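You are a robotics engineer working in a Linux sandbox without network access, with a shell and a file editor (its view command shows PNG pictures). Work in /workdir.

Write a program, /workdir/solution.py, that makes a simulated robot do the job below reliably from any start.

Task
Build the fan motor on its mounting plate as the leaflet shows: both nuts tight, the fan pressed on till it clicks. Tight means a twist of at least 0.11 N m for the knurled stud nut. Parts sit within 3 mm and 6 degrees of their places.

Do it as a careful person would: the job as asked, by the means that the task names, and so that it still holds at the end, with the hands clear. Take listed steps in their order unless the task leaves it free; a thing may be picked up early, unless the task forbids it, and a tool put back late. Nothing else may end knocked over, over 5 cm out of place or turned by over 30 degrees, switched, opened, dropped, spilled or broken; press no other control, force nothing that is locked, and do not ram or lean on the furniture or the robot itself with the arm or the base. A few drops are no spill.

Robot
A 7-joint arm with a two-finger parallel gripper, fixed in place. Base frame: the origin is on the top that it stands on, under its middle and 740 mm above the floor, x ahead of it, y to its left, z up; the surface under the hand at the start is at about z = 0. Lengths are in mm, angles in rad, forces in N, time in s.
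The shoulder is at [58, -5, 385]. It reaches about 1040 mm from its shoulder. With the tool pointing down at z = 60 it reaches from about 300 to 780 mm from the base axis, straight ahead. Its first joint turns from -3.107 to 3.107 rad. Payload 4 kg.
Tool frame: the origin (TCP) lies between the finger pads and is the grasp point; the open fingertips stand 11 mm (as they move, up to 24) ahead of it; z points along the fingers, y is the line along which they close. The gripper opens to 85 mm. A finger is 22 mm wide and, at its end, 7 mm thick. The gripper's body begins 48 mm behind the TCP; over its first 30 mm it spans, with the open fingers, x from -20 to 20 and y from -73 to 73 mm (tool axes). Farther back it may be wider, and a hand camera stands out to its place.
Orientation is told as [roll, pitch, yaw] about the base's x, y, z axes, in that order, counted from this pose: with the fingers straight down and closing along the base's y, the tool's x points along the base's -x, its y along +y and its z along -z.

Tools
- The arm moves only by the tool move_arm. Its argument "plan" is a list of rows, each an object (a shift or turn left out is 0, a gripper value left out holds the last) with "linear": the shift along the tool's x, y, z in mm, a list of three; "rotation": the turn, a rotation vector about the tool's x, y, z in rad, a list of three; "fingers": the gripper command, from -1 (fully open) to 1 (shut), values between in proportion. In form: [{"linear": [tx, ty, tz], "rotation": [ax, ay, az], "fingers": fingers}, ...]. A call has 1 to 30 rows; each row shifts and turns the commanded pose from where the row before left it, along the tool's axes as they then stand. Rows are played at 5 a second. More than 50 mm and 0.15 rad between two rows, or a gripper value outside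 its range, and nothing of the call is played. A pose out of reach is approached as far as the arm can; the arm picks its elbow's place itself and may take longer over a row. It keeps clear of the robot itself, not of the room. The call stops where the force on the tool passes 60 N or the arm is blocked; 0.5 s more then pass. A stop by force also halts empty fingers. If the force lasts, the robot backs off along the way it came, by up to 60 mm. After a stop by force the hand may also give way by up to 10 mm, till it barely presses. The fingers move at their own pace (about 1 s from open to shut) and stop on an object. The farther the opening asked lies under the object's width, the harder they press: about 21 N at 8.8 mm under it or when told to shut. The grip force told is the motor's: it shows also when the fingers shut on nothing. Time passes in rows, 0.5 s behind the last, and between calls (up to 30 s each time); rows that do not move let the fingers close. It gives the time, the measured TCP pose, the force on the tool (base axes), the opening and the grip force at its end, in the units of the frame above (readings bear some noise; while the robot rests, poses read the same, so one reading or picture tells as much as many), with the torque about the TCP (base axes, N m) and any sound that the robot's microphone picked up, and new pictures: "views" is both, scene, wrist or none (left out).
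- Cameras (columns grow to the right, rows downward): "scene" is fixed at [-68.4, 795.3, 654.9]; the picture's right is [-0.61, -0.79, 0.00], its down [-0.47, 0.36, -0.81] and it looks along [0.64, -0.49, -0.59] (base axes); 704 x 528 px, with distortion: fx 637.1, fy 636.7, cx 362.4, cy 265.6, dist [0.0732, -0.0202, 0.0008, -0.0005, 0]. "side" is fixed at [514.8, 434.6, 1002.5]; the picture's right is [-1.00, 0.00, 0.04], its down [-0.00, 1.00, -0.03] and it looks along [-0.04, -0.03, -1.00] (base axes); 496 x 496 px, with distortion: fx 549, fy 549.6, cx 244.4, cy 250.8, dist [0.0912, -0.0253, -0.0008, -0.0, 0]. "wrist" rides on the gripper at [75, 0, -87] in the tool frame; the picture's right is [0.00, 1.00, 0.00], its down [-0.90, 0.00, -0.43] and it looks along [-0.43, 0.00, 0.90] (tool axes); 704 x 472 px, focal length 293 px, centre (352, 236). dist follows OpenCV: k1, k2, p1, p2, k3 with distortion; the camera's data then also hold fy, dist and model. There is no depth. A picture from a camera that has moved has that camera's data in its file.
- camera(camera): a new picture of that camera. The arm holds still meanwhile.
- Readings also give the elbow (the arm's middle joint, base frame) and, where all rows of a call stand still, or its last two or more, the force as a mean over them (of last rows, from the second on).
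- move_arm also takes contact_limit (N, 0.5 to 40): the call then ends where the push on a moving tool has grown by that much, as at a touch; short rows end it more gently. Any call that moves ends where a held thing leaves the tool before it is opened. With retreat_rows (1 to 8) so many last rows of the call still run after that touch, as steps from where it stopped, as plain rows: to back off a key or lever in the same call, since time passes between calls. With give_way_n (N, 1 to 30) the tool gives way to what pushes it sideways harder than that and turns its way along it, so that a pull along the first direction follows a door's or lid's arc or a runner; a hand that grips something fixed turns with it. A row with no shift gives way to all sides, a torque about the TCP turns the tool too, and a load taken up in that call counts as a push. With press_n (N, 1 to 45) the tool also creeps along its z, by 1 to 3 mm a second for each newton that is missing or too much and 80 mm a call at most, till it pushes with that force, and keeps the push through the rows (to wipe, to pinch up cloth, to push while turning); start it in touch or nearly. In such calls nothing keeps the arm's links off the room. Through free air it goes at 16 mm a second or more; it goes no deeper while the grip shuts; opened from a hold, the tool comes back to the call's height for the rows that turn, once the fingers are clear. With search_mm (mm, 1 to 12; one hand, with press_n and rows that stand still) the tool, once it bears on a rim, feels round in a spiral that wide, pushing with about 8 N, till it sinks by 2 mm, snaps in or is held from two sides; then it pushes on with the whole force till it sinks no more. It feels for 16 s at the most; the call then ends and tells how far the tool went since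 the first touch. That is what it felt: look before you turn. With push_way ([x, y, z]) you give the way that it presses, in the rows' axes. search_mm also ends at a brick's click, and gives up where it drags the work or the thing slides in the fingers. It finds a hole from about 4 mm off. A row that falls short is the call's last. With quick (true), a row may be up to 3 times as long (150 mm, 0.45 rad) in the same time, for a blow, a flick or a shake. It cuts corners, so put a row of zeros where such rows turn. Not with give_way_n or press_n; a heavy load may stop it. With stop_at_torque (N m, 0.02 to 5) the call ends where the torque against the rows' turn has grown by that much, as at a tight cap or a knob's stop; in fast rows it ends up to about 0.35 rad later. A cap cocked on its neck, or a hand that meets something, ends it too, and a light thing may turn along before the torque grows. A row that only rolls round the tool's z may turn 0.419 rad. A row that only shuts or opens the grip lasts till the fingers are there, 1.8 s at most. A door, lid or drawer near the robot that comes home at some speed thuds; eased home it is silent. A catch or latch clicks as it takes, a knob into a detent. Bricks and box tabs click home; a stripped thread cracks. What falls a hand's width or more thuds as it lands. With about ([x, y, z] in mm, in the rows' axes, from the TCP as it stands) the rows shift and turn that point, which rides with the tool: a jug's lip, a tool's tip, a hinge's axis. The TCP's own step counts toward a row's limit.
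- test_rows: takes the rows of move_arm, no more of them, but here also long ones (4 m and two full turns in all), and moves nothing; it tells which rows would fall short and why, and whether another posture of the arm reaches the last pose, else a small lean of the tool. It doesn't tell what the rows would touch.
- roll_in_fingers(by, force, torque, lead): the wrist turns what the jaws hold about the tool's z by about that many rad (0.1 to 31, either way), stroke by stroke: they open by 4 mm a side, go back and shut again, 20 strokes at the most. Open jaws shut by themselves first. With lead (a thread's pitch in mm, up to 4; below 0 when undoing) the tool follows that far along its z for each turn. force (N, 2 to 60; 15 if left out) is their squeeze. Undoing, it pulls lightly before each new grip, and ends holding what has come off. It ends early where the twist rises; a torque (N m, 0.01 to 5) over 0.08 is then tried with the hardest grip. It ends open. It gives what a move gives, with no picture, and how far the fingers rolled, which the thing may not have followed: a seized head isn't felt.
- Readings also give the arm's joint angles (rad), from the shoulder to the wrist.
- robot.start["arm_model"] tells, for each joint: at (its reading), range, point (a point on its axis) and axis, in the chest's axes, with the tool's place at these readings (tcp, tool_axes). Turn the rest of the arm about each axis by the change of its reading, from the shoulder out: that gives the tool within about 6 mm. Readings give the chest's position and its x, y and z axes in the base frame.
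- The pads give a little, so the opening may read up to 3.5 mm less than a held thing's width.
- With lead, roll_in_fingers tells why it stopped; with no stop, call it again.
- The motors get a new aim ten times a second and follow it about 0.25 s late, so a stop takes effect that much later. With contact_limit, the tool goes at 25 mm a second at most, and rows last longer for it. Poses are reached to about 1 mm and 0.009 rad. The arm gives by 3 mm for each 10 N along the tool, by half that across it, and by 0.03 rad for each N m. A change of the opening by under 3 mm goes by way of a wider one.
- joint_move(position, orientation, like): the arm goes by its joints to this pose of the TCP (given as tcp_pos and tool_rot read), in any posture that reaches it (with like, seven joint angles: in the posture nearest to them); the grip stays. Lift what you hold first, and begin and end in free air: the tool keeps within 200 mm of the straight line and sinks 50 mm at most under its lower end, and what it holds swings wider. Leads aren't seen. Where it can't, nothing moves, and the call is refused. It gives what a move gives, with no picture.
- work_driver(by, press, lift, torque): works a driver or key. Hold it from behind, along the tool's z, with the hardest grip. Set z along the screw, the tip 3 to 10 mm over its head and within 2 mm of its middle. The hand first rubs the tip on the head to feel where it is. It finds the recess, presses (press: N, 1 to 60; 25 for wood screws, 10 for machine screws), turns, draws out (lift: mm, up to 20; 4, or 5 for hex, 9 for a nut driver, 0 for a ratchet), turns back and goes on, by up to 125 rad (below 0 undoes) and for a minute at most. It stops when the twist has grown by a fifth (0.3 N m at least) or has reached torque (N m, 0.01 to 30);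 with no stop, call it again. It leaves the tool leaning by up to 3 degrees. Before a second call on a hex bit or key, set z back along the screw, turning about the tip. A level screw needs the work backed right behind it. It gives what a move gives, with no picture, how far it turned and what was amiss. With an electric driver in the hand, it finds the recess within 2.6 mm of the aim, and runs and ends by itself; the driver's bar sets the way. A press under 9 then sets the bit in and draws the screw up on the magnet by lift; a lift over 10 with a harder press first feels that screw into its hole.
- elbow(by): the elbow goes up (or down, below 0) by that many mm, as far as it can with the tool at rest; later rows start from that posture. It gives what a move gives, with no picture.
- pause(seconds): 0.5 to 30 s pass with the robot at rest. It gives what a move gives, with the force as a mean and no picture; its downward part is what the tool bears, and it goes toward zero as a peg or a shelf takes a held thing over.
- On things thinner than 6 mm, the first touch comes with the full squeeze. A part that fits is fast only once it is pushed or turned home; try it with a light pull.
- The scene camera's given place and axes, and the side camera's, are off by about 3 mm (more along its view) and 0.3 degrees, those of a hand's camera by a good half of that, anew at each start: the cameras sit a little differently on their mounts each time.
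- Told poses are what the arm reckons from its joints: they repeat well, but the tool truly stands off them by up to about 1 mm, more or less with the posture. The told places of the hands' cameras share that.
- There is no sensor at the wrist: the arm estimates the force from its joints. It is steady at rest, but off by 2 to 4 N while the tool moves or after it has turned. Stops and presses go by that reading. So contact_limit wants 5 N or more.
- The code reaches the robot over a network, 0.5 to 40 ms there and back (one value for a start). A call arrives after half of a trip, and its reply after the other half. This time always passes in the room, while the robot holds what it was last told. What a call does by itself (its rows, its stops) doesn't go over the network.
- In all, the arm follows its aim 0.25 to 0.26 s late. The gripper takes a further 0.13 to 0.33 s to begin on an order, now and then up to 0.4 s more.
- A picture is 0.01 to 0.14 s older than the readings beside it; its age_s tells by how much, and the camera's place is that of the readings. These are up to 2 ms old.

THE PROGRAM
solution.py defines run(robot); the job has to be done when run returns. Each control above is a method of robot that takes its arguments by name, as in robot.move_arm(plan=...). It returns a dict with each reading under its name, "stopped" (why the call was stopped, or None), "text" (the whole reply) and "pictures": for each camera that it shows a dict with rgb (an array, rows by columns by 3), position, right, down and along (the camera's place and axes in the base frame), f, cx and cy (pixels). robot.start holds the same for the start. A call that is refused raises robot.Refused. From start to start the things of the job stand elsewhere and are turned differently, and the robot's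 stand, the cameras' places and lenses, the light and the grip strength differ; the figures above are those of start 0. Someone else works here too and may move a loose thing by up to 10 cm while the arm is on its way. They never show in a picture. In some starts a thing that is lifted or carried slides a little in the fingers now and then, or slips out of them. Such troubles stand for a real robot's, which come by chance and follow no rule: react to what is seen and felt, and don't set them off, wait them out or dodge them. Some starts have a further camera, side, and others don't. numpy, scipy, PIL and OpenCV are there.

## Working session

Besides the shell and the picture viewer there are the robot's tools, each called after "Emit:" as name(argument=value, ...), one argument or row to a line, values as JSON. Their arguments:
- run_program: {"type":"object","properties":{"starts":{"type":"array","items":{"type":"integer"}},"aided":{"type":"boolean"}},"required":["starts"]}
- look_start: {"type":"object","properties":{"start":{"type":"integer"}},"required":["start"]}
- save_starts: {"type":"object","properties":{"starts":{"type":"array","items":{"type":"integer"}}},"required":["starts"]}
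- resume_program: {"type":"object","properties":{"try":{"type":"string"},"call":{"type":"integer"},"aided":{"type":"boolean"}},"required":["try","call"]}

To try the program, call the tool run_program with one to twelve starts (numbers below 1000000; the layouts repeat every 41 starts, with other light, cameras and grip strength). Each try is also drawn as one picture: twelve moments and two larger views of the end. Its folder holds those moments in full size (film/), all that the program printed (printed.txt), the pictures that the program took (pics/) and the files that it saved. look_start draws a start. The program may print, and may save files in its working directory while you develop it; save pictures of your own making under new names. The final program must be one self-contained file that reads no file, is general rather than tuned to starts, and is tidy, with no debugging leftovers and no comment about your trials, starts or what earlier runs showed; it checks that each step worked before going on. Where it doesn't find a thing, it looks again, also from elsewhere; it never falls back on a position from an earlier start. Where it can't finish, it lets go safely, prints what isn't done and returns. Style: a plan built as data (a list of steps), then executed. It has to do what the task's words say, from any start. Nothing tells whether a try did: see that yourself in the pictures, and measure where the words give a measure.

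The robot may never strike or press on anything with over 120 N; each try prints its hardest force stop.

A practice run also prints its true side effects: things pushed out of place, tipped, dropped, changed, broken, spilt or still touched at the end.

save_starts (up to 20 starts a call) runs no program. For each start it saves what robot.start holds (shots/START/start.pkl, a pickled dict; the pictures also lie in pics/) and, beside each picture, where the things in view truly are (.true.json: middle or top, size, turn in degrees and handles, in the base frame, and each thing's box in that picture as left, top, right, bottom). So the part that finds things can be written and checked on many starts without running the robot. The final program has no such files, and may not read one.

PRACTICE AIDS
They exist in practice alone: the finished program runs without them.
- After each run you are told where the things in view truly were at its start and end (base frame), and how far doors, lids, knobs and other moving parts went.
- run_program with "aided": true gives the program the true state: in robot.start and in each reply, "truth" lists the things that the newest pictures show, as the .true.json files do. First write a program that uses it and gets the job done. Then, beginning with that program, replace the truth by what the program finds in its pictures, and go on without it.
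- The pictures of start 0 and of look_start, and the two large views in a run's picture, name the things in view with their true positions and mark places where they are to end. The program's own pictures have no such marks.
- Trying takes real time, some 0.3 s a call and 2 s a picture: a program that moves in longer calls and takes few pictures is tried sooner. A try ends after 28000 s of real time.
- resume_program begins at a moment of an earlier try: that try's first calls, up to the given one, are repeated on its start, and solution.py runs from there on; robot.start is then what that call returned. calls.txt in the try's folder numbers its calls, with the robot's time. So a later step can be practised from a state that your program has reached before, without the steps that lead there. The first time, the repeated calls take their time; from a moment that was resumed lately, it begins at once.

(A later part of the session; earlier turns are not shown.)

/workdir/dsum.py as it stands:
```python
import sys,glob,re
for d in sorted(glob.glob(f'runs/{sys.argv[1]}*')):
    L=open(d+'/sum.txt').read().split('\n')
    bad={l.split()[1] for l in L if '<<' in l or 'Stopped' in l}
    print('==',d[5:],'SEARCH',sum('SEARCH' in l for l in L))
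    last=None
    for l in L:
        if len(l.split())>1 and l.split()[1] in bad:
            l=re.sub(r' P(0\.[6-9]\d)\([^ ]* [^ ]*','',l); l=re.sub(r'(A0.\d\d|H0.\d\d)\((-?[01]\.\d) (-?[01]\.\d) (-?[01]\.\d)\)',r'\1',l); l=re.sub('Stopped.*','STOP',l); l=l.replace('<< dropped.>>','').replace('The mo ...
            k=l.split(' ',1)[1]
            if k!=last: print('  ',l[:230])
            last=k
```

Emit:
run_program(
  starts=[47,48,49,50,51,52,53,54,55,56,57,58],
  aided=true,
)

```text
start 47: the program ran to its end; ended at 961 s after 528 calls; force stops 0; side effects: none; picture: runs/025_start47/film.png
truly, at the start (base frame, mm): bearing bracket middle [705.0, 356.0, 19.0], turned -179.0 degrees; bearing bracket middle [601.0, 355.0, 19.0], turned -179.0 degrees; stud spacer middle [338.0, 269.0, 15.0], turned -172.0 degrees; stud spacer middle [297.0, 263.0, 15.0], turned -172.0 degrees; stud spacer middle [332.0, 315.0, 15.0], turned -172.0 degrees; stud spacer middle [290.0, 309.0, 15.0], turned -172.0 degrees; laminated motor frame middle [704.0, 266.0, 17.0], turned -179.0 degrees; field coil middle [604.0, 264.0, 24.0], turned -173.0 degrees; rotor middle [186.0, 356.0, 63.0], turned -172.0 degrees; knurled stud nut middle [313.0, 373.0, 14.0], turned -172.0 degrees; knurled stud nut middle [262.0, 365.0, 14.0], turned -172.0 degrees; fan middle [207.0, 270.0, 21.0], turned -172.0 degrees; motor leaflet middle [452.0, 64.0, 133.0], turned 171.0 degrees
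truly, at the end (base frame, mm): bearing bracket middle [705.0, 356.0, 19.0], turned -179.0 degrees; bearing bracket middle [441.0, 304.0, 30.0], turned 180.0 degrees; stud spacer middle [469.0, 304.0, 41.0], turned -172.0 degrees; stud spacer middle [412.0, 304.0, 41.0], turned -171.0 degrees; stud spacer middle [367.0, 310.0, 7.0], turned -90.0 degrees; stud spacer middle [290.0, 309.0, 15.0], turned -172.0 degrees; laminated motor frame middle [441.0, 320.0, 57.0], turned 180.0 degrees; field coil middle [441.0, 346.0, 57.0], turned 0.0 degrees; rotor middle [441.0, 458.0, 15.0], turned 85.0 degrees; knurled stud nut middle [313.0, 373.0, 14.0], turned -172.0 degrees; knurled stud nut middle [262.0, 366.0, 14.0], turned -172.0 degrees; fan middle [207.0, 270.0, 21.0], turned -172.0 degrees; core board middle [654.0, 299.0, 8.0], turned -179.0 degrees; motor mounting plate middle [440.0, 320.0, 52.0], turned 180.0 degrees
Stopped, as no rotor is to be seen where the hand can take it. Not done: mount the rotor, mount the first upper spacer, mount the

start 48: the program ran to its end; ended at 613 s after 453 calls; force stops 0; side effects: none; picture: runs/025_start48/film.png
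truly, at the start (base frame, mm): bearing bracket middle [719.0, 363.0, 19.0], turned 166.0 degrees; bearing bracket middle [618.0, 388.0, 19.0], turned 166.0 degrees; stud spacer middle [316.0, 262.0, 15.0], turned 176.0 degrees; stud spacer middle [274.0, 265.0, 15.0], turned 176.0 degrees; stud spacer middle [320.0, 309.0, 15.0], turned 176.0 degrees; stud spacer middle [278.0, 312.0, 15.0], turned 176.0 degrees; laminated motor frame middle [696.0, 276.0, 17.0], turned 166.0 degrees; field coil middle [599.0, 299.0, 24.0], turned 172.0 degrees; rotor middle [187.0, 381.0, 63.0], turned 176.0 degrees; knurled stud nut middle [315.0, 369.0, 14.0], turned 176.0 degrees; knurled stud nut middle [263.0, 373.0, 14.0], turned 176.0 degrees; fan middle [188.0, 293.0, 21.0], turned 176.0 degrees; rotor board middle [241.0, 323.0, 12.0], turned 176.0 degrees
truly, at the end (base frame, mm): bearing bracket middle [440.0, 304.0, 84.0], turned -180.0 degrees; bearing bracket middle [440.0, 304.0, 30.0], turned -179.0 degrees; stud spacer middle [411.0, 304.0, 41.0], turned 159.0 degrees; stud spacer middle [411.0, 304.0, 73.0], turned 175.0 degrees; stud spacer middle [469.0, 304.0, 41.0], turned 175.0 degrees; stud spacer middle [469.0, 304.0, 73.0], turned 176.0 degrees; laminated motor frame middle [440.0, 320.0, 57.0], turned -180.0 degrees; field coil middle [440.0, 346.0, 57.0], turned -180.0 degrees; rotor middle [440.0, 304.0, 73.0], turned 175.0 degrees; knurled stud nut middle [469.0, 304.0, 99.0], turned 163.0 degrees; knurled stud nut middle [411.0, 304.0, 99.0], turned 159.0 degrees; fan middle [438.0, 304.0, 127.0], turned 180.0 degrees; motor mounting plate middle [440.0, 320.0, 52.0], turned -180.0 degrees; motor leaflet middle [444.0, 64.0, 133.0], turned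 179.0 degrees; rotor board middle [241.0, 323.0, 12.0], turned 176.0 degrees; core board middle [655.0, 321.0, 8.0], turned 166.0 degrees
The motor is built: both nuts are tight and the fan has clicked on.

start 49: the program ran to its end; ended at 638 s after 462 calls; force stops 0; side effects: none; picture: runs/025_start49/film.png
truly, at the start (base frame, mm): bearing bracket middle [689.0, 408.0, 19.0], turned -167.0 degrees; bearing bracket middle [588.0, 386.0, 19.0], turned -167.0 degrees; stud spacer middle [321.0, 318.0, 15.0], turned -161.0 degrees; stud spacer middle [281.0, 305.0, 15.0], turned -161.0 degrees; stud spacer middle [306.0, 363.0, 15.0], turned -161.0 degrees; stud spacer middle [266.0, 349.0, 15.0], turned -161.0 degrees; laminated motor frame middle [707.0, 320.0, 17.0], turned -167.0 degrees; field coil middle [610.0, 297.0, 24.0], turned -161.0 degrees; rotor middle [155.0, 377.0, 63.0], turned -161.0 degrees; knurled stud nut middle [277.0, 417.0, 14.0], turned -161.0 degrees; knurled stud nut middle [228.0, 400.0, 14.0], turned -161.0 degrees; fan middle [191.0, 297.0, 21.0], turned -161.0 degrees; motor leaflet middle [434.0, 77.0, 133.0], turned 176.0 degrees; motor mounting plate middle [440.0, 320.0, 52.0], turned 180.0 degrees; core board middle [651.0, 342.0, 8.0], turned -167.0 degrees
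truly, at the end (base frame, mm): bearing bracket middle [440.0, 304.0, 84.0], turned 180.0 degrees; bearing bracket middle [440.0, 304.0, 30.0], turned 180.0 degrees; stud spacer middle [469.0, 304.0, 41.0], turned -162.0 degrees; stud spacer middle [469.0, 304.0, 73.0], turned -163.0 degrees; stud spacer middle [411.0, 304.0, 41.0], turned -162.0 degrees; stud spacer middle [411.0, 304.0, 73.0], turned -163.0 degrees; laminated motor frame middle [440.0, 320.0, 57.0], turned 180.0 degrees; field coil middle [441.0, 346.0, 57.0], turned 0.0 degrees; rotor middle [440.0, 305.0, 73.0], turned -166.0 degrees; knurled stud nut middle [469.0, 304.0, 99.0], turned -162.0 degrees; knurled stud nut middle [411.0, 304.0, 99.0], turned -168.0 degrees; fan middle [438.0, 305.0, 127.0], turned 179.0 degrees; motor mounting plate middle [440.0, 320.0, 52.0], turned 180.0 degrees; motor leaflet middle [434.0, 77.0, 133.0], turned 176.0 degrees; core board middle [651.0, 342.0, 8.0], turned -167.0 degrees; rotor board middle [228.0, 345.0, 12.0], turned -161.0 degrees
The motor is built: both nuts are tight and the fan has clicked on.

start 50: the program ran to its end; ended at 584 s after 307 calls; force stops 0; side effects: none; picture: runs/025_start50/film.png
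truly, at the start (base frame, mm): bearing bracket middle [676.0, 374.0, 19.0], turned -170.0 degrees; bearing bracket middle [573.0, 357.0, 19.0], turned -170.0 degrees; stud spacer middle [314.0, 237.0, 15.0], turned 177.0 degrees; stud spacer middle [272.0, 239.0, 15.0], turned 177.0 degrees; stud spacer middle [316.0, 284.0, 15.0], turned 177.0 degrees; stud spacer middle [274.0, 286.0, 15.0], turned 177.0 degrees; laminated motor frame middle [689.0, 285.0, 17.0], turned -170.0 degrees; field coil middle [591.0, 267.0, 24.0], turned -164.0 degrees; rotor middle [181.0, 353.0, 63.0], turned 177.0 degrees; knurled stud nut middle [309.0, 344.0, 14.0], turned 177.0 degrees; knurled stud nut middle [257.0, 347.0, 14.0], turned 177.0 degrees; fan middle [185.0, 264.0, 21.0], turned 177.0 degrees; motor leaflet middle [431.0, 54.0, 133.0], turned 170.0 degrees; motor mounting plate middle [440.0, 320.0, 52.0], turned 180.0 degrees
truly, at the end (base frame, mm): bearing bracket middle [676.0, 374.0, 19.0], turned -170.0 degrees; bearing bracket middle [440.0, 304.0, 30.0], turned 180.0 degrees; stud spacer middle [411.0, 304.0, 41.0], turned 177.0 degrees; stud spacer middle [272.0, 239.0, 15.0], turned 177.0 degrees; stud spacer middle [469.0, 304.0, 41.0], turned 177.0 degrees; stud spacer middle [274.0, 286.0, 15.0], turned 177.0 degrees; laminated motor frame middle [440.0, 319.0, 57.0], turned 180.0 degrees; field coil middle [440.0, 346.0, 57.0], turned 180.0 degrees; rotor middle [380.0, 324.0, 18.0], turned 112.0 degrees; knurled stud nut middle [309.0, 344.0, 14.0], turned 177.0 degrees; knurled stud nut middle [257.0, 347.0, 14.0], turned 177.0 degrees; fan middle [185.0, 264.0, 21.0], turned 177.0 degrees; core board middle [634.0, 310.0, 8.0], turned -170.0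 degrees; motor mounting plate middle [440.0, 320.0, 52.0], turned 180.0 degrees
Stopped, as no rotor is to be seen where the hand can take it. Not done: mount the rotor, mount the first upper spacer, mount the

start 51: the program ran to its end; ended at 818 s after 424 calls; force stops 0; side effects: none; picture: runs/025_start51/film.png
truly, at the start (base frame, mm): bearing bracket middle [724.0, 354.0, 19.0], turned -175.0 degrees; bearing bracket middle [621.0, 346.0, 19.0], turned -175.0 degrees; stud spacer middle [305.0, 256.0, 15.0], turned -178.0 degrees; stud spacer middle [263.0, 254.0, 15.0], turned -178.0 degrees; stud spacer middle [303.0, 303.0, 15.0], turned -178.0 degrees; stud spacer middle [261.0, 301.0, 15.0], turned -178.0 degrees; laminated motor frame middle [729.0, 264.0, 17.0], turned -175.0 degrees; field coil middle [630.0, 255.0, 24.0], turned -169.0 degrees; rotor middle [163.0, 360.0, 63.0], turned -178.0 degrees; knurled stud nut middle [291.0, 362.0, 14.0], turned -178.0 degrees; knurled stud nut middle [239.0, 361.0, 14.0], turned -178.0 degrees; fan middle [174.0, 272.0, 21.0], turned -178.0 degrees; rotor board middle [223.0, 308.0, 12.0], turned -178.0 degrees; motor mounting plate middle [440.0, 320.0, 52.0], turned 180.0 degrees
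truly, at the end (base frame, mm): bearing bracket middle [724.0, 354.0, 19.0], turned -175.0 degrees; bearing bracket middle [441.0, 304.0, 30.0], turned -179.0 degrees; stud spacer middle [411.0, 303.0, 41.0], turned 69.0 degrees; stud spacer middle [263.0, 254.0, 15.0], turned -178.0 degrees; stud spacer middle [470.0, 304.0, 41.0], turned -179.0 degrees; stud spacer middle [261.0, 301.0, 15.0], turned -178.0 degrees; laminated motor frame middle [440.0, 320.0, 57.0], turned 180.0 degrees; field coil middle [440.0, 346.0, 57.0], turned 180.0 degrees; rotor middle [439.0, 459.0, 15.0], turned 84.0 degrees; knurled stud nut middle [291.0, 362.0, 14.0], turned -178.0 degrees; knurled stud nut middle [239.0, 361.0, 14.0], turned -178.0 degrees; fan middle [174.0, 272.0, 21.0], turned -178.0 degrees; core board middle [677.0, 294.0, 8.0], turned -175.0 degrees; motor mounting plate middle [440.0, 320.0, 52.0], turned 180.0 degrees; motor leaflet middle [457.0, 62.0, 133.0], turned -177.0 degrees
Stopped, as no rotor is to be seen where the hand can take it. Not done: mount the rotor, mount the first upper spacer, mount the

start 52: the program ran to its end; ended at 600 s after 359 calls; force stops 0; side effects: none; picture: runs/025_start52/film.png
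truly, at the start (base frame, mm): bearing bracket middle [774.0, 368.0, 19.0], turned 162.0 degrees; bearing bracket middle [675.0, 400.0, 19.0], turned 162.0 degrees; stud spacer middle [374.0, 309.0, 15.0], turned -160.0 degrees; stud spacer middle [334.0, 295.0, 15.0], turned -160.0 degrees; stud spacer middle [358.0, 353.0, 15.0], turned -160.0 degrees; stud spacer middle [318.0, 339.0, 15.0], turned -160.0 degrees; laminated motor frame middle [745.0, 283.0, 17.0], turned 162.0 degrees; field coil middle [649.0, 313.0, 24.0], turned 168.0 degrees; rotor middle [207.0, 365.0, 63.0], turned -160.0 degrees; knurled stud nut middle [328.0, 406.0, 14.0], turned -160.0 degrees; knurled stud nut middle [279.0, 389.0, 14.0], turned -160.0 degrees; fan middle [244.0, 285.0, 21.0], turned -160.0 degrees; motor leaflet middle [470.0, 105.0, 133.0], turned 179.0 degrees
truly, at the end (base frame, mm): bearing bracket middle [774.0, 368.0, 19.0], turned 162.0 degrees; bearing bracket middle [490.0, 304.0, 30.0], turned 180.0 degrees; stud spacer middle [519.0, 304.0, 41.0], turned -161.0 degrees; stud spacer middle [334.0, 295.0, 15.0], turned -160.0 degrees; stud spacer middle [461.0, 304.0, 41.0], turned -161.0 degrees; stud spacer middle [318.0, 339.0, 15.0], turned -160.0 degrees; laminated motor frame middle [490.0, 320.0, 57.0], turned -180.0 degrees; field coil middle [490.0, 346.0, 70.0], turned 0.0 degrees; rotor middle [207.0, 365.0, 63.0], turned -160.0 degrees; knurled stud nut middle [328.0, 406.0, 14.0], turned -160.0 degrees; knurled stud nut middle [279.0, 389.0, 14.0], turned -160.0 degrees; fan middle [244.0, 285.0, 21.0], turned -160.0 degrees; core board middle [708.0, 331.0, 8.0], turned 162.0 degrees; motor mounting plate middle [490.0, 320.0, 52.0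], turned -180.0 degrees
Stopped, as no coil is to be seen where the hand can take it. Not done: mount the coil, mount the rotor, mount the first upper spa

start 53: the program ran to its end; ended at 732 s after 513 calls; force stops 0; side effects: none; picture: runs/025_start53/film.png
truly, at the start (base frame, mm): bearing bracket middle [724.0, 385.0, 19.0], turned -178.0 degrees; bearing bracket middle [620.0, 380.0, 19.0], turned -178.0 degrees; stud spacer middle [314.0, 281.0, 15.0], turned -170.0 degrees; stud spacer middle [272.0, 273.0, 15.0], turned -170.0 degrees; stud spacer middle [305.0, 327.0, 15.0], turned -170.0 degrees; stud spacer middle [264.0, 320.0, 15.0], turned -170.0 degrees; laminated motor frame middle [726.0, 295.0, 17.0], turned -178.0 degrees; field coil middle [626.0, 289.0, 24.0], turned -172.0 degrees; rotor middle [159.0, 364.0, 63.0], turned -170.0 degrees; knurled stud nut middle [285.0, 384.0, 14.0], turned -170.0 degrees; knurled stud nut middle [234.0, 375.0, 14.0], turned -170.0 degrees; fan middle [182.0, 278.0, 21.0], turned -170.0 degrees; motor mounting plate middle [440.0, 320.0, 52.0], turned -180.0 degrees; rotor board middle [225.0, 321.0, 12.0], turned -170.0 degrees; motor leaflet middle [435.0, 51.0, 133.0], turned 172.0 degrees; core board middle [674.0, 327.0, 8.0], turned -178.0 degrees
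truly, at the end (base frame, mm): bearing bracket middle [440.0, 304.0, 30.0], turned -180.0 degrees; bearing bracket middle [440.0, 305.0, 84.0], turned 180.0 degrees; stud spacer middle [469.0, 304.0, 41.0], turned -170.0 degrees; stud spacer middle [411.0, 305.0, 41.0], turned -170.0 degrees; stud spacer middle [411.0, 304.0, 73.0], turned -77.0 degrees; stud spacer middle [469.0, 305.0, 73.0], turned -169.0 degrees; laminated motor frame middle [440.0, 320.0, 57.0], turned -180.0 degrees; field coil middle [440.0, 346.0, 57.0], turned -180.0 degrees; rotor middle [440.0, 304.0, 73.0], turned -169.0 degrees; knurled stud nut middle [469.0, 304.0, 99.0], turned -170.0 degrees; knurled stud nut middle [411.0, 304.0, 99.0], turned -161.0 degrees; fan middle [438.0, 304.0, 127.0], turned 180.0 degrees; motor mounting plate middle [440.0, 320.0, 52.0], turned 180.0 degrees; motor leaflet middle [435.0, 51.0, 133.0], turned 172.0 degrees; rotor board middle [225.0, 321.0, 12.0], turned -170.0 degrees; core board middle [674.0, 327.0, 8.0], turned -178.0 degrees
The motor is built: both nuts are tight and the fan has clicked on.

start 54: the program ran to its end; ended at 528 s after 286 calls; force stops 0; side effects: motor rotor on the floor; picture: runs/025_start54/film.png
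truly, at the start (base frame, mm): bearing bracket middle [748.0, 381.0, 19.0], turned 172.0 degrees; bearing bracket middle [645.0, 395.0, 19.0], turned 172.0 degrees; stud spacer middle [331.0, 239.0, 15.0], turned 175.0 degrees; stud spacer middle [289.0, 243.0, 15.0], turned 175.0 degrees; stud spacer middle [335.0, 286.0, 15.0], turned 175.0 degrees; stud spacer middle [293.0, 289.0, 15.0], turned 175.0 degrees; laminated motor frame middle [734.0, 292.0, 17.0], turned 172.0 degrees; field coil middle [635.0, 304.0, 24.0], turned 178.0 degrees; rotor middle [202.0, 359.0, 63.0], turned 175.0 degrees; knurled stud nut middle [330.0, 347.0, 14.0], turned 175.0 degrees; knurled stud nut middle [278.0, 351.0, 14.0], turned 175.0 degrees; fan middle [203.0, 271.0, 21.0], turned 175.0 degrees; rotor board middle [256.0, 301.0, 12.0], turned 175.0 degrees; motor mounting plate middle [490.0, 320.0, 52.0], turned 180.0 degrees; motor leaflet middle [467.0, 58.0, 133.0], turned -177.0 degrees
truly, at the end (base frame, mm): bearing bracket middle [748.0, 381.0, 19.0], turned 172.0 degrees; bearing bracket middle [490.0, 304.0, 30.0], turned 179.0 degrees; stud spacer middle [462.0, 304.0, 41.0], turned 167.0 degrees; stud spacer middle [289.0, 243.0, 15.0], turned 175.0 degrees; stud spacer middle [520.0, 304.0, 41.0], turned 130.0 degrees; stud spacer middle [293.0, 289.0, 15.0], turned 175.0 degrees; laminated motor frame middle [491.0, 320.0, 57.0], turned 180.0 degrees; field coil middle [491.0, 346.0, 57.0], turned 180.0 degrees; rotor middle [-217.0, 1053.0, -725.0], turned 15.0 degrees; knurled stud nut middle [329.0, 347.0, 14.0], turned 175.0 degrees; knurled stud nut middle [289.0, 338.0, 14.0], turned 175.0 degrees; fan middle [202.0, 271.0, 21.0], turned 175.0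 degrees; core board middle [689.0, 332.0, 8.0], turned 172.0 degrees; motor mounting plate middle [490.0, 320.0, 52.0], turned 180.0 degrees
Stopped, as no rotor is to be seen where the hand can take it. Not done: mount the rotor, mount the first upper spacer, mount the

start 55: the program ran to its end; ended at 584 s after 298 calls; force stops 0; side effects: none; picture: runs/025_start55/film.png
truly, at the start (base frame, mm): bearing bracket middle [678.0, 381.0, 19.0], turned -175.0 degrees; bearing bracket middle [575.0, 373.0, 19.0], turned -175.0 degrees; stud spacer middle [289.0, 273.0, 15.0], turned 169.0 degrees; stud spacer middle [248.0, 281.0, 15.0], turned 169.0 degrees; stud spacer middle [299.0, 319.0, 15.0], turned 169.0 degrees; stud spacer middle [257.0, 327.0, 15.0], turned 169.0 degrees; laminated motor frame middle [683.0, 291.0, 17.0], turned -175.0 degrees; field coil middle [584.0, 282.0, 24.0], turned -169.0 degrees; rotor middle [175.0, 406.0, 63.0], turned 169.0 degrees; knurled stud nut middle [300.0, 380.0, 14.0], turned 169.0 degrees; knurled stud nut middle [249.0, 390.0, 14.0], turned 169.0 degrees; fan middle [166.0, 319.0, 21.0], turned 169.0 degrees; rotor board middle [222.0, 342.0, 12.0], turned 169.0 degrees
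truly, at the end (base frame, mm): bearing bracket middle [678.0, 381.0, 19.0], turned -175.0 degrees; bearing bracket middle [440.0, 304.0, 30.0], turned 180.0 degrees; stud spacer middle [411.0, 304.0, 41.0], turned 169.0 degrees; stud spacer middle [248.0, 281.0, 15.0], turned 169.0 degrees; stud spacer middle [469.0, 304.0, 41.0], turned 169.0 degrees; stud spacer middle [257.0, 327.0, 15.0], turned 169.0 degrees; laminated motor frame middle [440.0, 320.0, 57.0], turned -180.0 degrees; field coil middle [440.0, 346.0, 57.0], turned -180.0 degrees; rotor middle [423.0, 299.0, 80.0], turned -92.0 degrees; knurled stud nut middle [307.0, 376.0, 14.0], turned 161.0 degrees; knurled stud nut middle [312.0, 481.0, 6.0], turned 147.0 degrees; fan middle [166.0, 319.0, 21.0], turned 169.0 degrees; core board middle [631.0, 321.0, 8.0], turned -175.0 degrees; motor mounting plate middle [440.0, 320.0, 52.0], turned -180.0 degrees
Stopped, as no rotor is to be seen where the hand can take it. Not done: mount the rotor, mount the first upper spacer, mount the

start 56: the program ran to its end; ended at 629 s after 434 calls; force stops 0; side effects: none; picture: runs/025_start56/film.png
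truly, at the start (base frame, mm): bearing bracket middle [696.0, 374.0, 19.0], turned 178.0 degrees; bearing bracket middle [592.0, 378.0, 19.0], turned 178.0 degrees; stud spacer middle [291.0, 262.0, 15.0], turned 170.0 degrees; stud spacer middle [249.0, 269.0, 15.0], turned 170.0 degrees; stud spacer middle [299.0, 309.0, 15.0], turned 170.0 degrees; stud spacer middle [257.0, 316.0, 15.0], turned 170.0 degrees; laminated motor frame middle [691.0, 284.0, 17.0], turned 178.0 degrees; field coil middle [591.0, 287.0, 24.0], turned -176.0 degrees; rotor middle [173.0, 393.0, 63.0], turned 170.0 degrees; knurled stud nut middle [299.0, 369.0, 14.0], turned 170.0 degrees; knurled stud nut middle [247.0, 378.0, 14.0], turned 170.0 degrees; fan middle [166.0, 305.0, 21.0], turned 170.0 degrees; motor mounting plate middle [440.0, 320.0, 52.0], turned 180.0 degrees; motor leaflet middle [429.0, 62.0, 133.0], turned 177.0 degrees; core board middle [642.0, 320.0, 8.0], turned 178.0 degrees; rotor board middle [221.0, 330.0, 12.0], turned 170.0 degrees
truly, at the end (base frame, mm): bearing bracket middle [696.0, 374.0, 19.0], turned 178.0 degrees; bearing bracket middle [440.0, 304.0, 30.0], turned 180.0 degrees; stud spacer middle [469.0, 304.0, 41.0], turned 170.0 degrees; stud spacer middle [469.0, 304.0, 73.0], turned 170.0 degrees; stud spacer middle [485.0, 246.0, 6.0], turned 139.0 degrees; stud spacer middle [411.0, 304.0, 41.0], turned 161.0 degrees; laminated motor frame middle [440.0, 319.0, 57.0], turned -180.0 degrees; field coil middle [440.0, 346.0, 57.0], turned 0.0 degrees; rotor middle [440.0, 304.0, 73.0], turned 170.0 degrees; knurled stud nut middle [299.0, 370.0, 14.0], turned 170.0 degrees; knurled stud nut middle [247.0, 378.0, 14.0], turned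 170.0 degrees; fan middle [166.0, 305.0, 21.0], turned 170.0 degrees; motor mounting plate middle [440.0, 320.0, 52.0], turned 180.0 degrees; rotor board middle [221.0, 330.0, 12.0], turned 170.0 degrees; core board middle [642.0, 320.0, 8.0], turned 178.0 degrees
Stopped, as no spacer is to be seen where the hand can take it. Not done: mount the second upper spacer, mount the upper bracket,

start 57: the program ran to its end; ended at 490 s after 251 calls; force stops 0; side effects: none; picture: runs/025_start57/film.png
truly, at the start (base frame, mm): bearing bracket middle [714.0, 362.0, 19.0], turned -173.0 degrees; bearing bracket middle [611.0, 350.0, 19.0], turned -173.0 degrees; stud spacer middle [313.0, 317.0, 15.0], turned -158.0 degrees; stud spacer middle [274.0, 301.0, 15.0], turned -158.0 degrees; stud spacer middle [296.0, 360.0, 15.0], turned -158.0 degrees; stud spacer middle [257.0, 345.0, 15.0], turned -158.0 degrees; laminated motor frame middle [723.0, 273.0, 17.0], turned -173.0 degrees; field coil middle [624.0, 260.0, 24.0], turned -167.0 degrees; rotor middle [145.0, 367.0, 63.0], turned -158.0 degrees; knurled stud nut middle [265.0, 412.0, 14.0], turned -158.0 degrees; knurled stud nut middle [216.0, 393.0, 14.0], turned -158.0 degrees; fan middle [184.0, 288.0, 21.0], turned -158.0 degrees; rotor board middle [219.0, 338.0, 12.0], turned -158.0 degrees; motor mounting plate middle [440.0, 320.0, 52.0], turned 180.0 degrees
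truly, at the end (base frame, mm): bearing bracket middle [714.0, 362.0, 19.0], turned -173.0 degrees; bearing bracket middle [441.0, 304.0, 30.0], turned -180.0 degrees; stud spacer middle [469.0, 303.0, 41.0], turned -157.0 degrees; stud spacer middle [275.0, 302.0, 15.0], turned -158.0 degrees; stud spacer middle [411.0, 304.0, 41.0], turned 126.0 degrees; stud spacer middle [258.0, 345.0, 15.0], turned -158.0 degrees; laminated motor frame middle [440.0, 319.0, 57.0], turned -180.0 degrees; field coil middle [440.0, 346.0, 57.0], turned -180.0 degrees; rotor middle [351.0, 346.0, 20.0], turned -81.0 degrees; knurled stud nut middle [265.0, 413.0, 14.0], turned -158.0 degrees; knurled stud nut middle [216.0, 394.0, 14.0], turned -158.0 degrees; fan middle [185.0, 288.0, 21.0], turned -158.0 degrees; core board middle [669.0, 301.0, 8.0], turned -173.0 degrees; motor mounting plate middle [440.0, 320.0, 52.0], turned 180.0 degrees; motor leaflet middle [468.0, 64.0, 133.0], turned 173.0 degrees
Stopped, as no rotor is to be seen where the hand can take it. Not done: mount the rotor, mount the first upper spacer, mount the

start 58: the program ran to its end; ended at 652 s after 476 calls; force stops 0; side effects: none; picture: runs/025_start58/film.png
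truly, at the start (base frame, mm): bearing bracket middle [747.0, 381.0, 19.0], turned 164.0 degrees; bearing bracket middle [647.0, 409.0, 19.0], turned 164.0 degrees; stud spacer middle [336.0, 257.0, 15.0], turned -177.0 degrees; stud spacer middle [294.0, 255.0, 15.0], turned -177.0 degrees; stud spacer middle [334.0, 304.0, 15.0], turned -177.0 degrees; stud spacer middle [292.0, 302.0, 15.0], turned -177.0 degrees; laminated motor frame middle [720.0, 295.0, 17.0], turned 164.0 degrees; field coil middle [624.0, 321.0, 24.0], turned 170.0 degrees; rotor middle [193.0, 359.0, 63.0], turned -177.0 degrees; knurled stud nut middle [321.0, 363.0, 14.0], turned -177.0 degrees; knurled stud nut middle [269.0, 361.0, 14.0], turned -177.0 degrees; fan middle [205.0, 271.0, 21.0], turned -177.0 degrees; motor mounting plate middle [440.0, 320.0, 52.0], turned 180.0 degrees; motor leaflet middle [469.0, 70.0, 133.0], turned -176.0 degrees; rotor board middle [254.0, 308.0, 12.0], turned -177.0 degrees; core board middle [681.0, 341.0, 8.0], turned 164.0 degrees
truly, at the end (base frame, mm): bearing bracket middle [440.0, 304.0, 84.0], turned -180.0 degrees; bearing bracket middle [440.0, 304.0, 30.0], turned 179.0 degrees; stud spacer middle [470.0, 304.0, 73.0], turned -117.0 degrees; stud spacer middle [412.0, 304.0, 73.0], turned -127.0 degrees; stud spacer middle [469.0, 304.0, 41.0], turned -64.0 degrees; stud spacer middle [411.0, 304.0, 41.0], turned 152.0 degrees; laminated motor frame middle [440.0, 319.0, 57.0], turned 180.0 degrees; field coil middle [440.0, 346.0, 57.0], turned 180.0 degrees; rotor middle [440.0, 304.0, 73.0], turned -174.0 degrees; knurled stud nut middle [469.0, 304.0, 99.0], turned 172.0 degrees; knurled stud nut middle [411.0, 304.0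, 99.0], turned -165.0 degrees; fan middle [438.0, 304.0, 127.0], turned 180.0 degrees; motor mounting plate middle [440.0, 320.0, 52.0], turned 180.0 degrees; motor leaflet middle [469.0, 70.0, 133.0], turned -176.0 degrees; rotor board middle [254.0, 308.0, 12.0], turned -177.0 degrees; core board middle [681.0, 341.0, 8.0], turned 164.0 degrees
The motor is built: both nuts are tight and the fan has clicked on.
```

```bash
cd /workdir && python3 dsum.py 025
```

```text
== 025_start47 SEARCH 1
   133 2spacer A0.82 DROP[412 303 165] 
   155 2spacer S0.30 -0.2 A0.39X A0.77 H0.62s-0.7 F1 
   240 4coil A0.65 DROP[470 329 182] 
   258 4coil S0.32 0.7 A0.38X A0.69T89 shortinf DOWN shortinf shortinf << it had to be put down for a better grip.>>
   323 4coil A0.43(1.1 -0.1 3.0) << the fingers did not close on it as they should.>>
   354 4coil A0.59T89 shortinf DOWN << it had to be put down for a better grip.>>
   415 4coil A0.71 H0.65s-0.9 SEARCH F1 
   466 5rotor A0.70 DROP[239 344 225] 
   489 5rotor A0.52T89 shortinf DOWN << it had to be put down for a better grip.>>
   586 5rotor A0.48T89 shortinf DOWN << it had to be put down for a better grip.>>
   655 5rotor A0.44T89 shortinf DOWN << it had to be put down for a better grip.>>
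   804 5rotor A0.05X A0.25X A0.19X STOP
== 025_start48 SEARCH 0
   34 0bracket A0.81 DROP[618 388 162] 
   69 0bracket A0.81T89 short16.7 H0.67(0.1 0.4 2.0)s-0.2 F0  S0.90 0.4
   163 2spacer A0.71 DROP[411 304 166] 
   184 2spacer S0.32 -0.0 A0.78 H0.64s-1.2 F1 
   410 8bracket A0.76 DROP[486 314 160] 
   429 8bracket S0.27 -0.3 A0.76 H0.68s-1.4 F1 
   472 9nut A0.77 DROP[467 304 144] 
   494 9nut S0.86 -0.0
   496 11nut A0.74 DROP[401 308 167] 
   519 11nut S0.28 -0.3 A0.86 H0.70s-0.6 F1 
   558 13fan A0.66 DROP[377 300 178] 
   576 13fan A0.71(2.1 -2.3 0.0) H0.77(1.8 -2.6 1.5)s-1.5 F1 
== 025_start49 SEARCH 1
   166 3frame A0.79 DROP[617 302 166] 
   185 3frame A0.73 H0.70s-1.1 F1 
   226 4coil A0.71 DROP[473 336 180] 
   244 4coil S0.29 0.7 A0.69T89 short22.8 DOWN << it had to be put down for a better grip.>>
   293 4coil A0.76 H0.64s-0.8 SEARCH F1 
   524 11nut A0.88 DROP[228 399 151] 
   543 11nut A0.91 H0.71s-0.6 F1 
   581 13fan A0.83 DROP[434 302 177] 
   600 13fan S0.22 -0.6 A0.69 H0.69s-1.2 F1 
== 025_start50 SEARCH 0
   37 0bracket A0.75 << it slipped out of the fingers.>>
   73 0bracket A0.69 H0.75s-0.8 F1 
   190 3frame A0.77 DROP[691 268 150] 
   208 3frame A0.66 H0.77s-0.7 F1 
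   282 5rotor A0.80 DROP[415 308 226] 
   306 5rotor S0.32 0.5 A0.44(-1.2 -0.3 3.5)T89 << it slipped out of the fingers.>>
   343 5rotor A0.46(-2.1 0.1 5.5)T89 << it slipped out of the fingers.>>
   399 5rotor A0.24X A0.26X A0.21X A0.28X A0.27X STOP
== 025_start51 SEARCH 0
   127 2spacer A0.77 DROP[304 254 166] 
   147 2spacer A0.71T89 short2.4 H0.63s1.1 F1 
   198 3frame A0.60 DROP[564 278 165] 
   227 3frame A0.64 H0.73s-1.1 F1 
   304 5rotor A0.77 DROP[392 312 224] 
   329 5rotor S0.27 0.1 A0.54(0.5 -1.2 2.8)T82 shortinf DOWN << it had to be put down for a better grip.>>
   383 5rotor A0.30X A0.46T89 shortinf DOWN << it had to be put down for a better grip.>>
   488 5rotor A0.47T89 shortinf DOWN << it had to be put down for a better grip.>>
   553 5rotor A0.42T89 shortinf DOWN << it had to be put down for a better grip.>>
   644 5rotor A0.22X A0.35X A0.29X STOP
== 025_start52 SEARCH 1
   205 4coil A0.72 DROP[649 311 165] 
   221 4coil A0.66 << it slipped out of the fingers.>>
   244 4coil S0.29 0.7 A0.62T89 shortinf DOWN short10.7 short12.5 short75.7 << it had to be put down for a better grip.>>
   299 4coil A0.66T89 short23.7 DOWN << it had to be put down for a better grip.>>
   380 4coil A0.72 H0.70s-0.6 SEARCH F0  S0.34 0.3 << it does not sit on its place.>>
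   446 4coil S0.34 0.5 A0.29X A0.25X A0.21X A0.24X A0.30X A0.41X A0.10X A0.17X A0.31X A0.22X A0.29X STOP
== 025_start53 SEARCH 0
   37 0bracket A0.77 DROP[510 333 161] 
   72 0bracket A0.75 short12.3 H0.80s-0.5 F0  S0.90 0.8
   150 2spacer A0.85 DROP[359 316 166] 
   172 2spacer A0.80 H0.96s-0.5 F1 
   250 4coil A0.65 DROP[440 347 181] 
   268 4coil S0.29 -0.2 A0.64 H0.74s-0.4 F1 
   398 7spacer A0.53T89 DROP[342 335 164] 
   432 7spacer A0.53T89 shortinf DOWN shortinf shortinf shortinf << it had to be put down for a better grip.>>
   487 7spacer A0.51(1.4 4.3 -0.5)T89 short3.6 H0.49s0.0 P0.54(0.0 0.7 F0  S0.83 -0.2
   620 11nut A0.82 DROP[402 308 166] 
   641 11nut S0.25 -0.4 A0.81 H0.92s-0.3 F1 
   679 13fan A0.72 DROP[184 279 163] 
   695 13fan A0.67 H0.71s-0.3 F1 
== 025_start54 SEARCH 0
   88 1spacer A0.84 DROP[519 304 166] 
   112 1spacer S0.43 -0.5 A0.73 H0.69s-1.0 F1 
   160 2spacer A0.86 DROP[330 239 166] 
   180 2spacer A0.88 H0.80s-1.0 F1 
   258 4coil A0.74 DROP[526 335 182] 
   276 4coil S0.28 0.3 A0.68 H0.74s-0.4 F1 
   316 5rotor A0.69 DROP[286 343 225] 
   341 5rotor A0.27X A0.05X A0.32X A0.19X STOP
== 025_start55 SEARCH 1
   163 3frame A0.70 DROP[501 295 165] 
   183 3frame A0.82T27 H0.69s-0.8 F1 
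   272 5rotor A0.89 DROP[326 348 226] 
   297 5rotor A0.43T89 H0.54(-7.5 0.3 -0.4)s0.3 SEARCH F0  S0.31 0.0 << it does not sit on its place.>>
   391 5rotor S0.26 0.3 A0.27X A0.29X A0.34X A0.22X A0.27X A0.03X STOP
== 025_start56 SEARCH 0
   88 1spacer A0.80 DROP[404 306 166] 
   110 1spacer S0.48 -0.2 A0.84 H0.65s-0.8 F1 
   154 2spacer A0.85 DROP[258 316 167] 
   175 2spacer A0.77 H0.66s-0.5 F1 
   252 4coil A0.57 DROP[516 317 181] 
   269 4coil A0.64T89 short23.3 DOWN << it had to be put down for a better grip.>>
   316 4coil A0.70 H0.67s-0.5 F1 
   444 7spacer A0.65X A0.39X A0.70X A0.41X A0.38X A0.37X A0.40X A0.35X A0.41X A0.37X A0.38X A0.39X A0.31X A0.35X A0.18X A0.10X A0.29X A0.19X A0.34X STOP
== 025_start57 SEARCH 0
   125 2spacer A0.72 DROP[295 360 167] 
   146 2spacer A0.76 H0.81s-0.5 F1 
   259 5rotor A0.89 DROP[353 321 224] 
   282 5rotor A0.41X A0.42X A0.40X A0.15X A0.29X A0.24X STOP
== 025_start58 SEARCH 1
   88 1spacer A0.79 DROP[468 303 167] 
   110 1spacer S0.47 -0.2 A0.54T89 short1.7 H0.39s0.0 SEARCH F1 
   167 2spacer << the arm was held up on its way.>> << the arm was held up on its way.>> << the arm was held up on its way.>> << the arm was held up on its way.>> << the arm was held up on its way.>> << the arm was held up on its way
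   220 2spacer A0.81 H0.91s-0.5 F1 
   370 6spacer A0.78 DROP[460 301 166] 
   391 6spacer S0.21 -0.3 A0.75 H0.81s-1.6 F1 
   508 9nut A0.92 H0.87s-0.9 DROP[468 304 135] 
   534 9nut S0.91 -0.0
   536 11nut A0.89 DROP[375 318 166] 
   557 11nut A0.83 H0.87s-0.5 F1 
   595 13fan A0.77 DROP[302 285 179] 
   615 13fan A0.72 H0.74s-0.5 F1 
```

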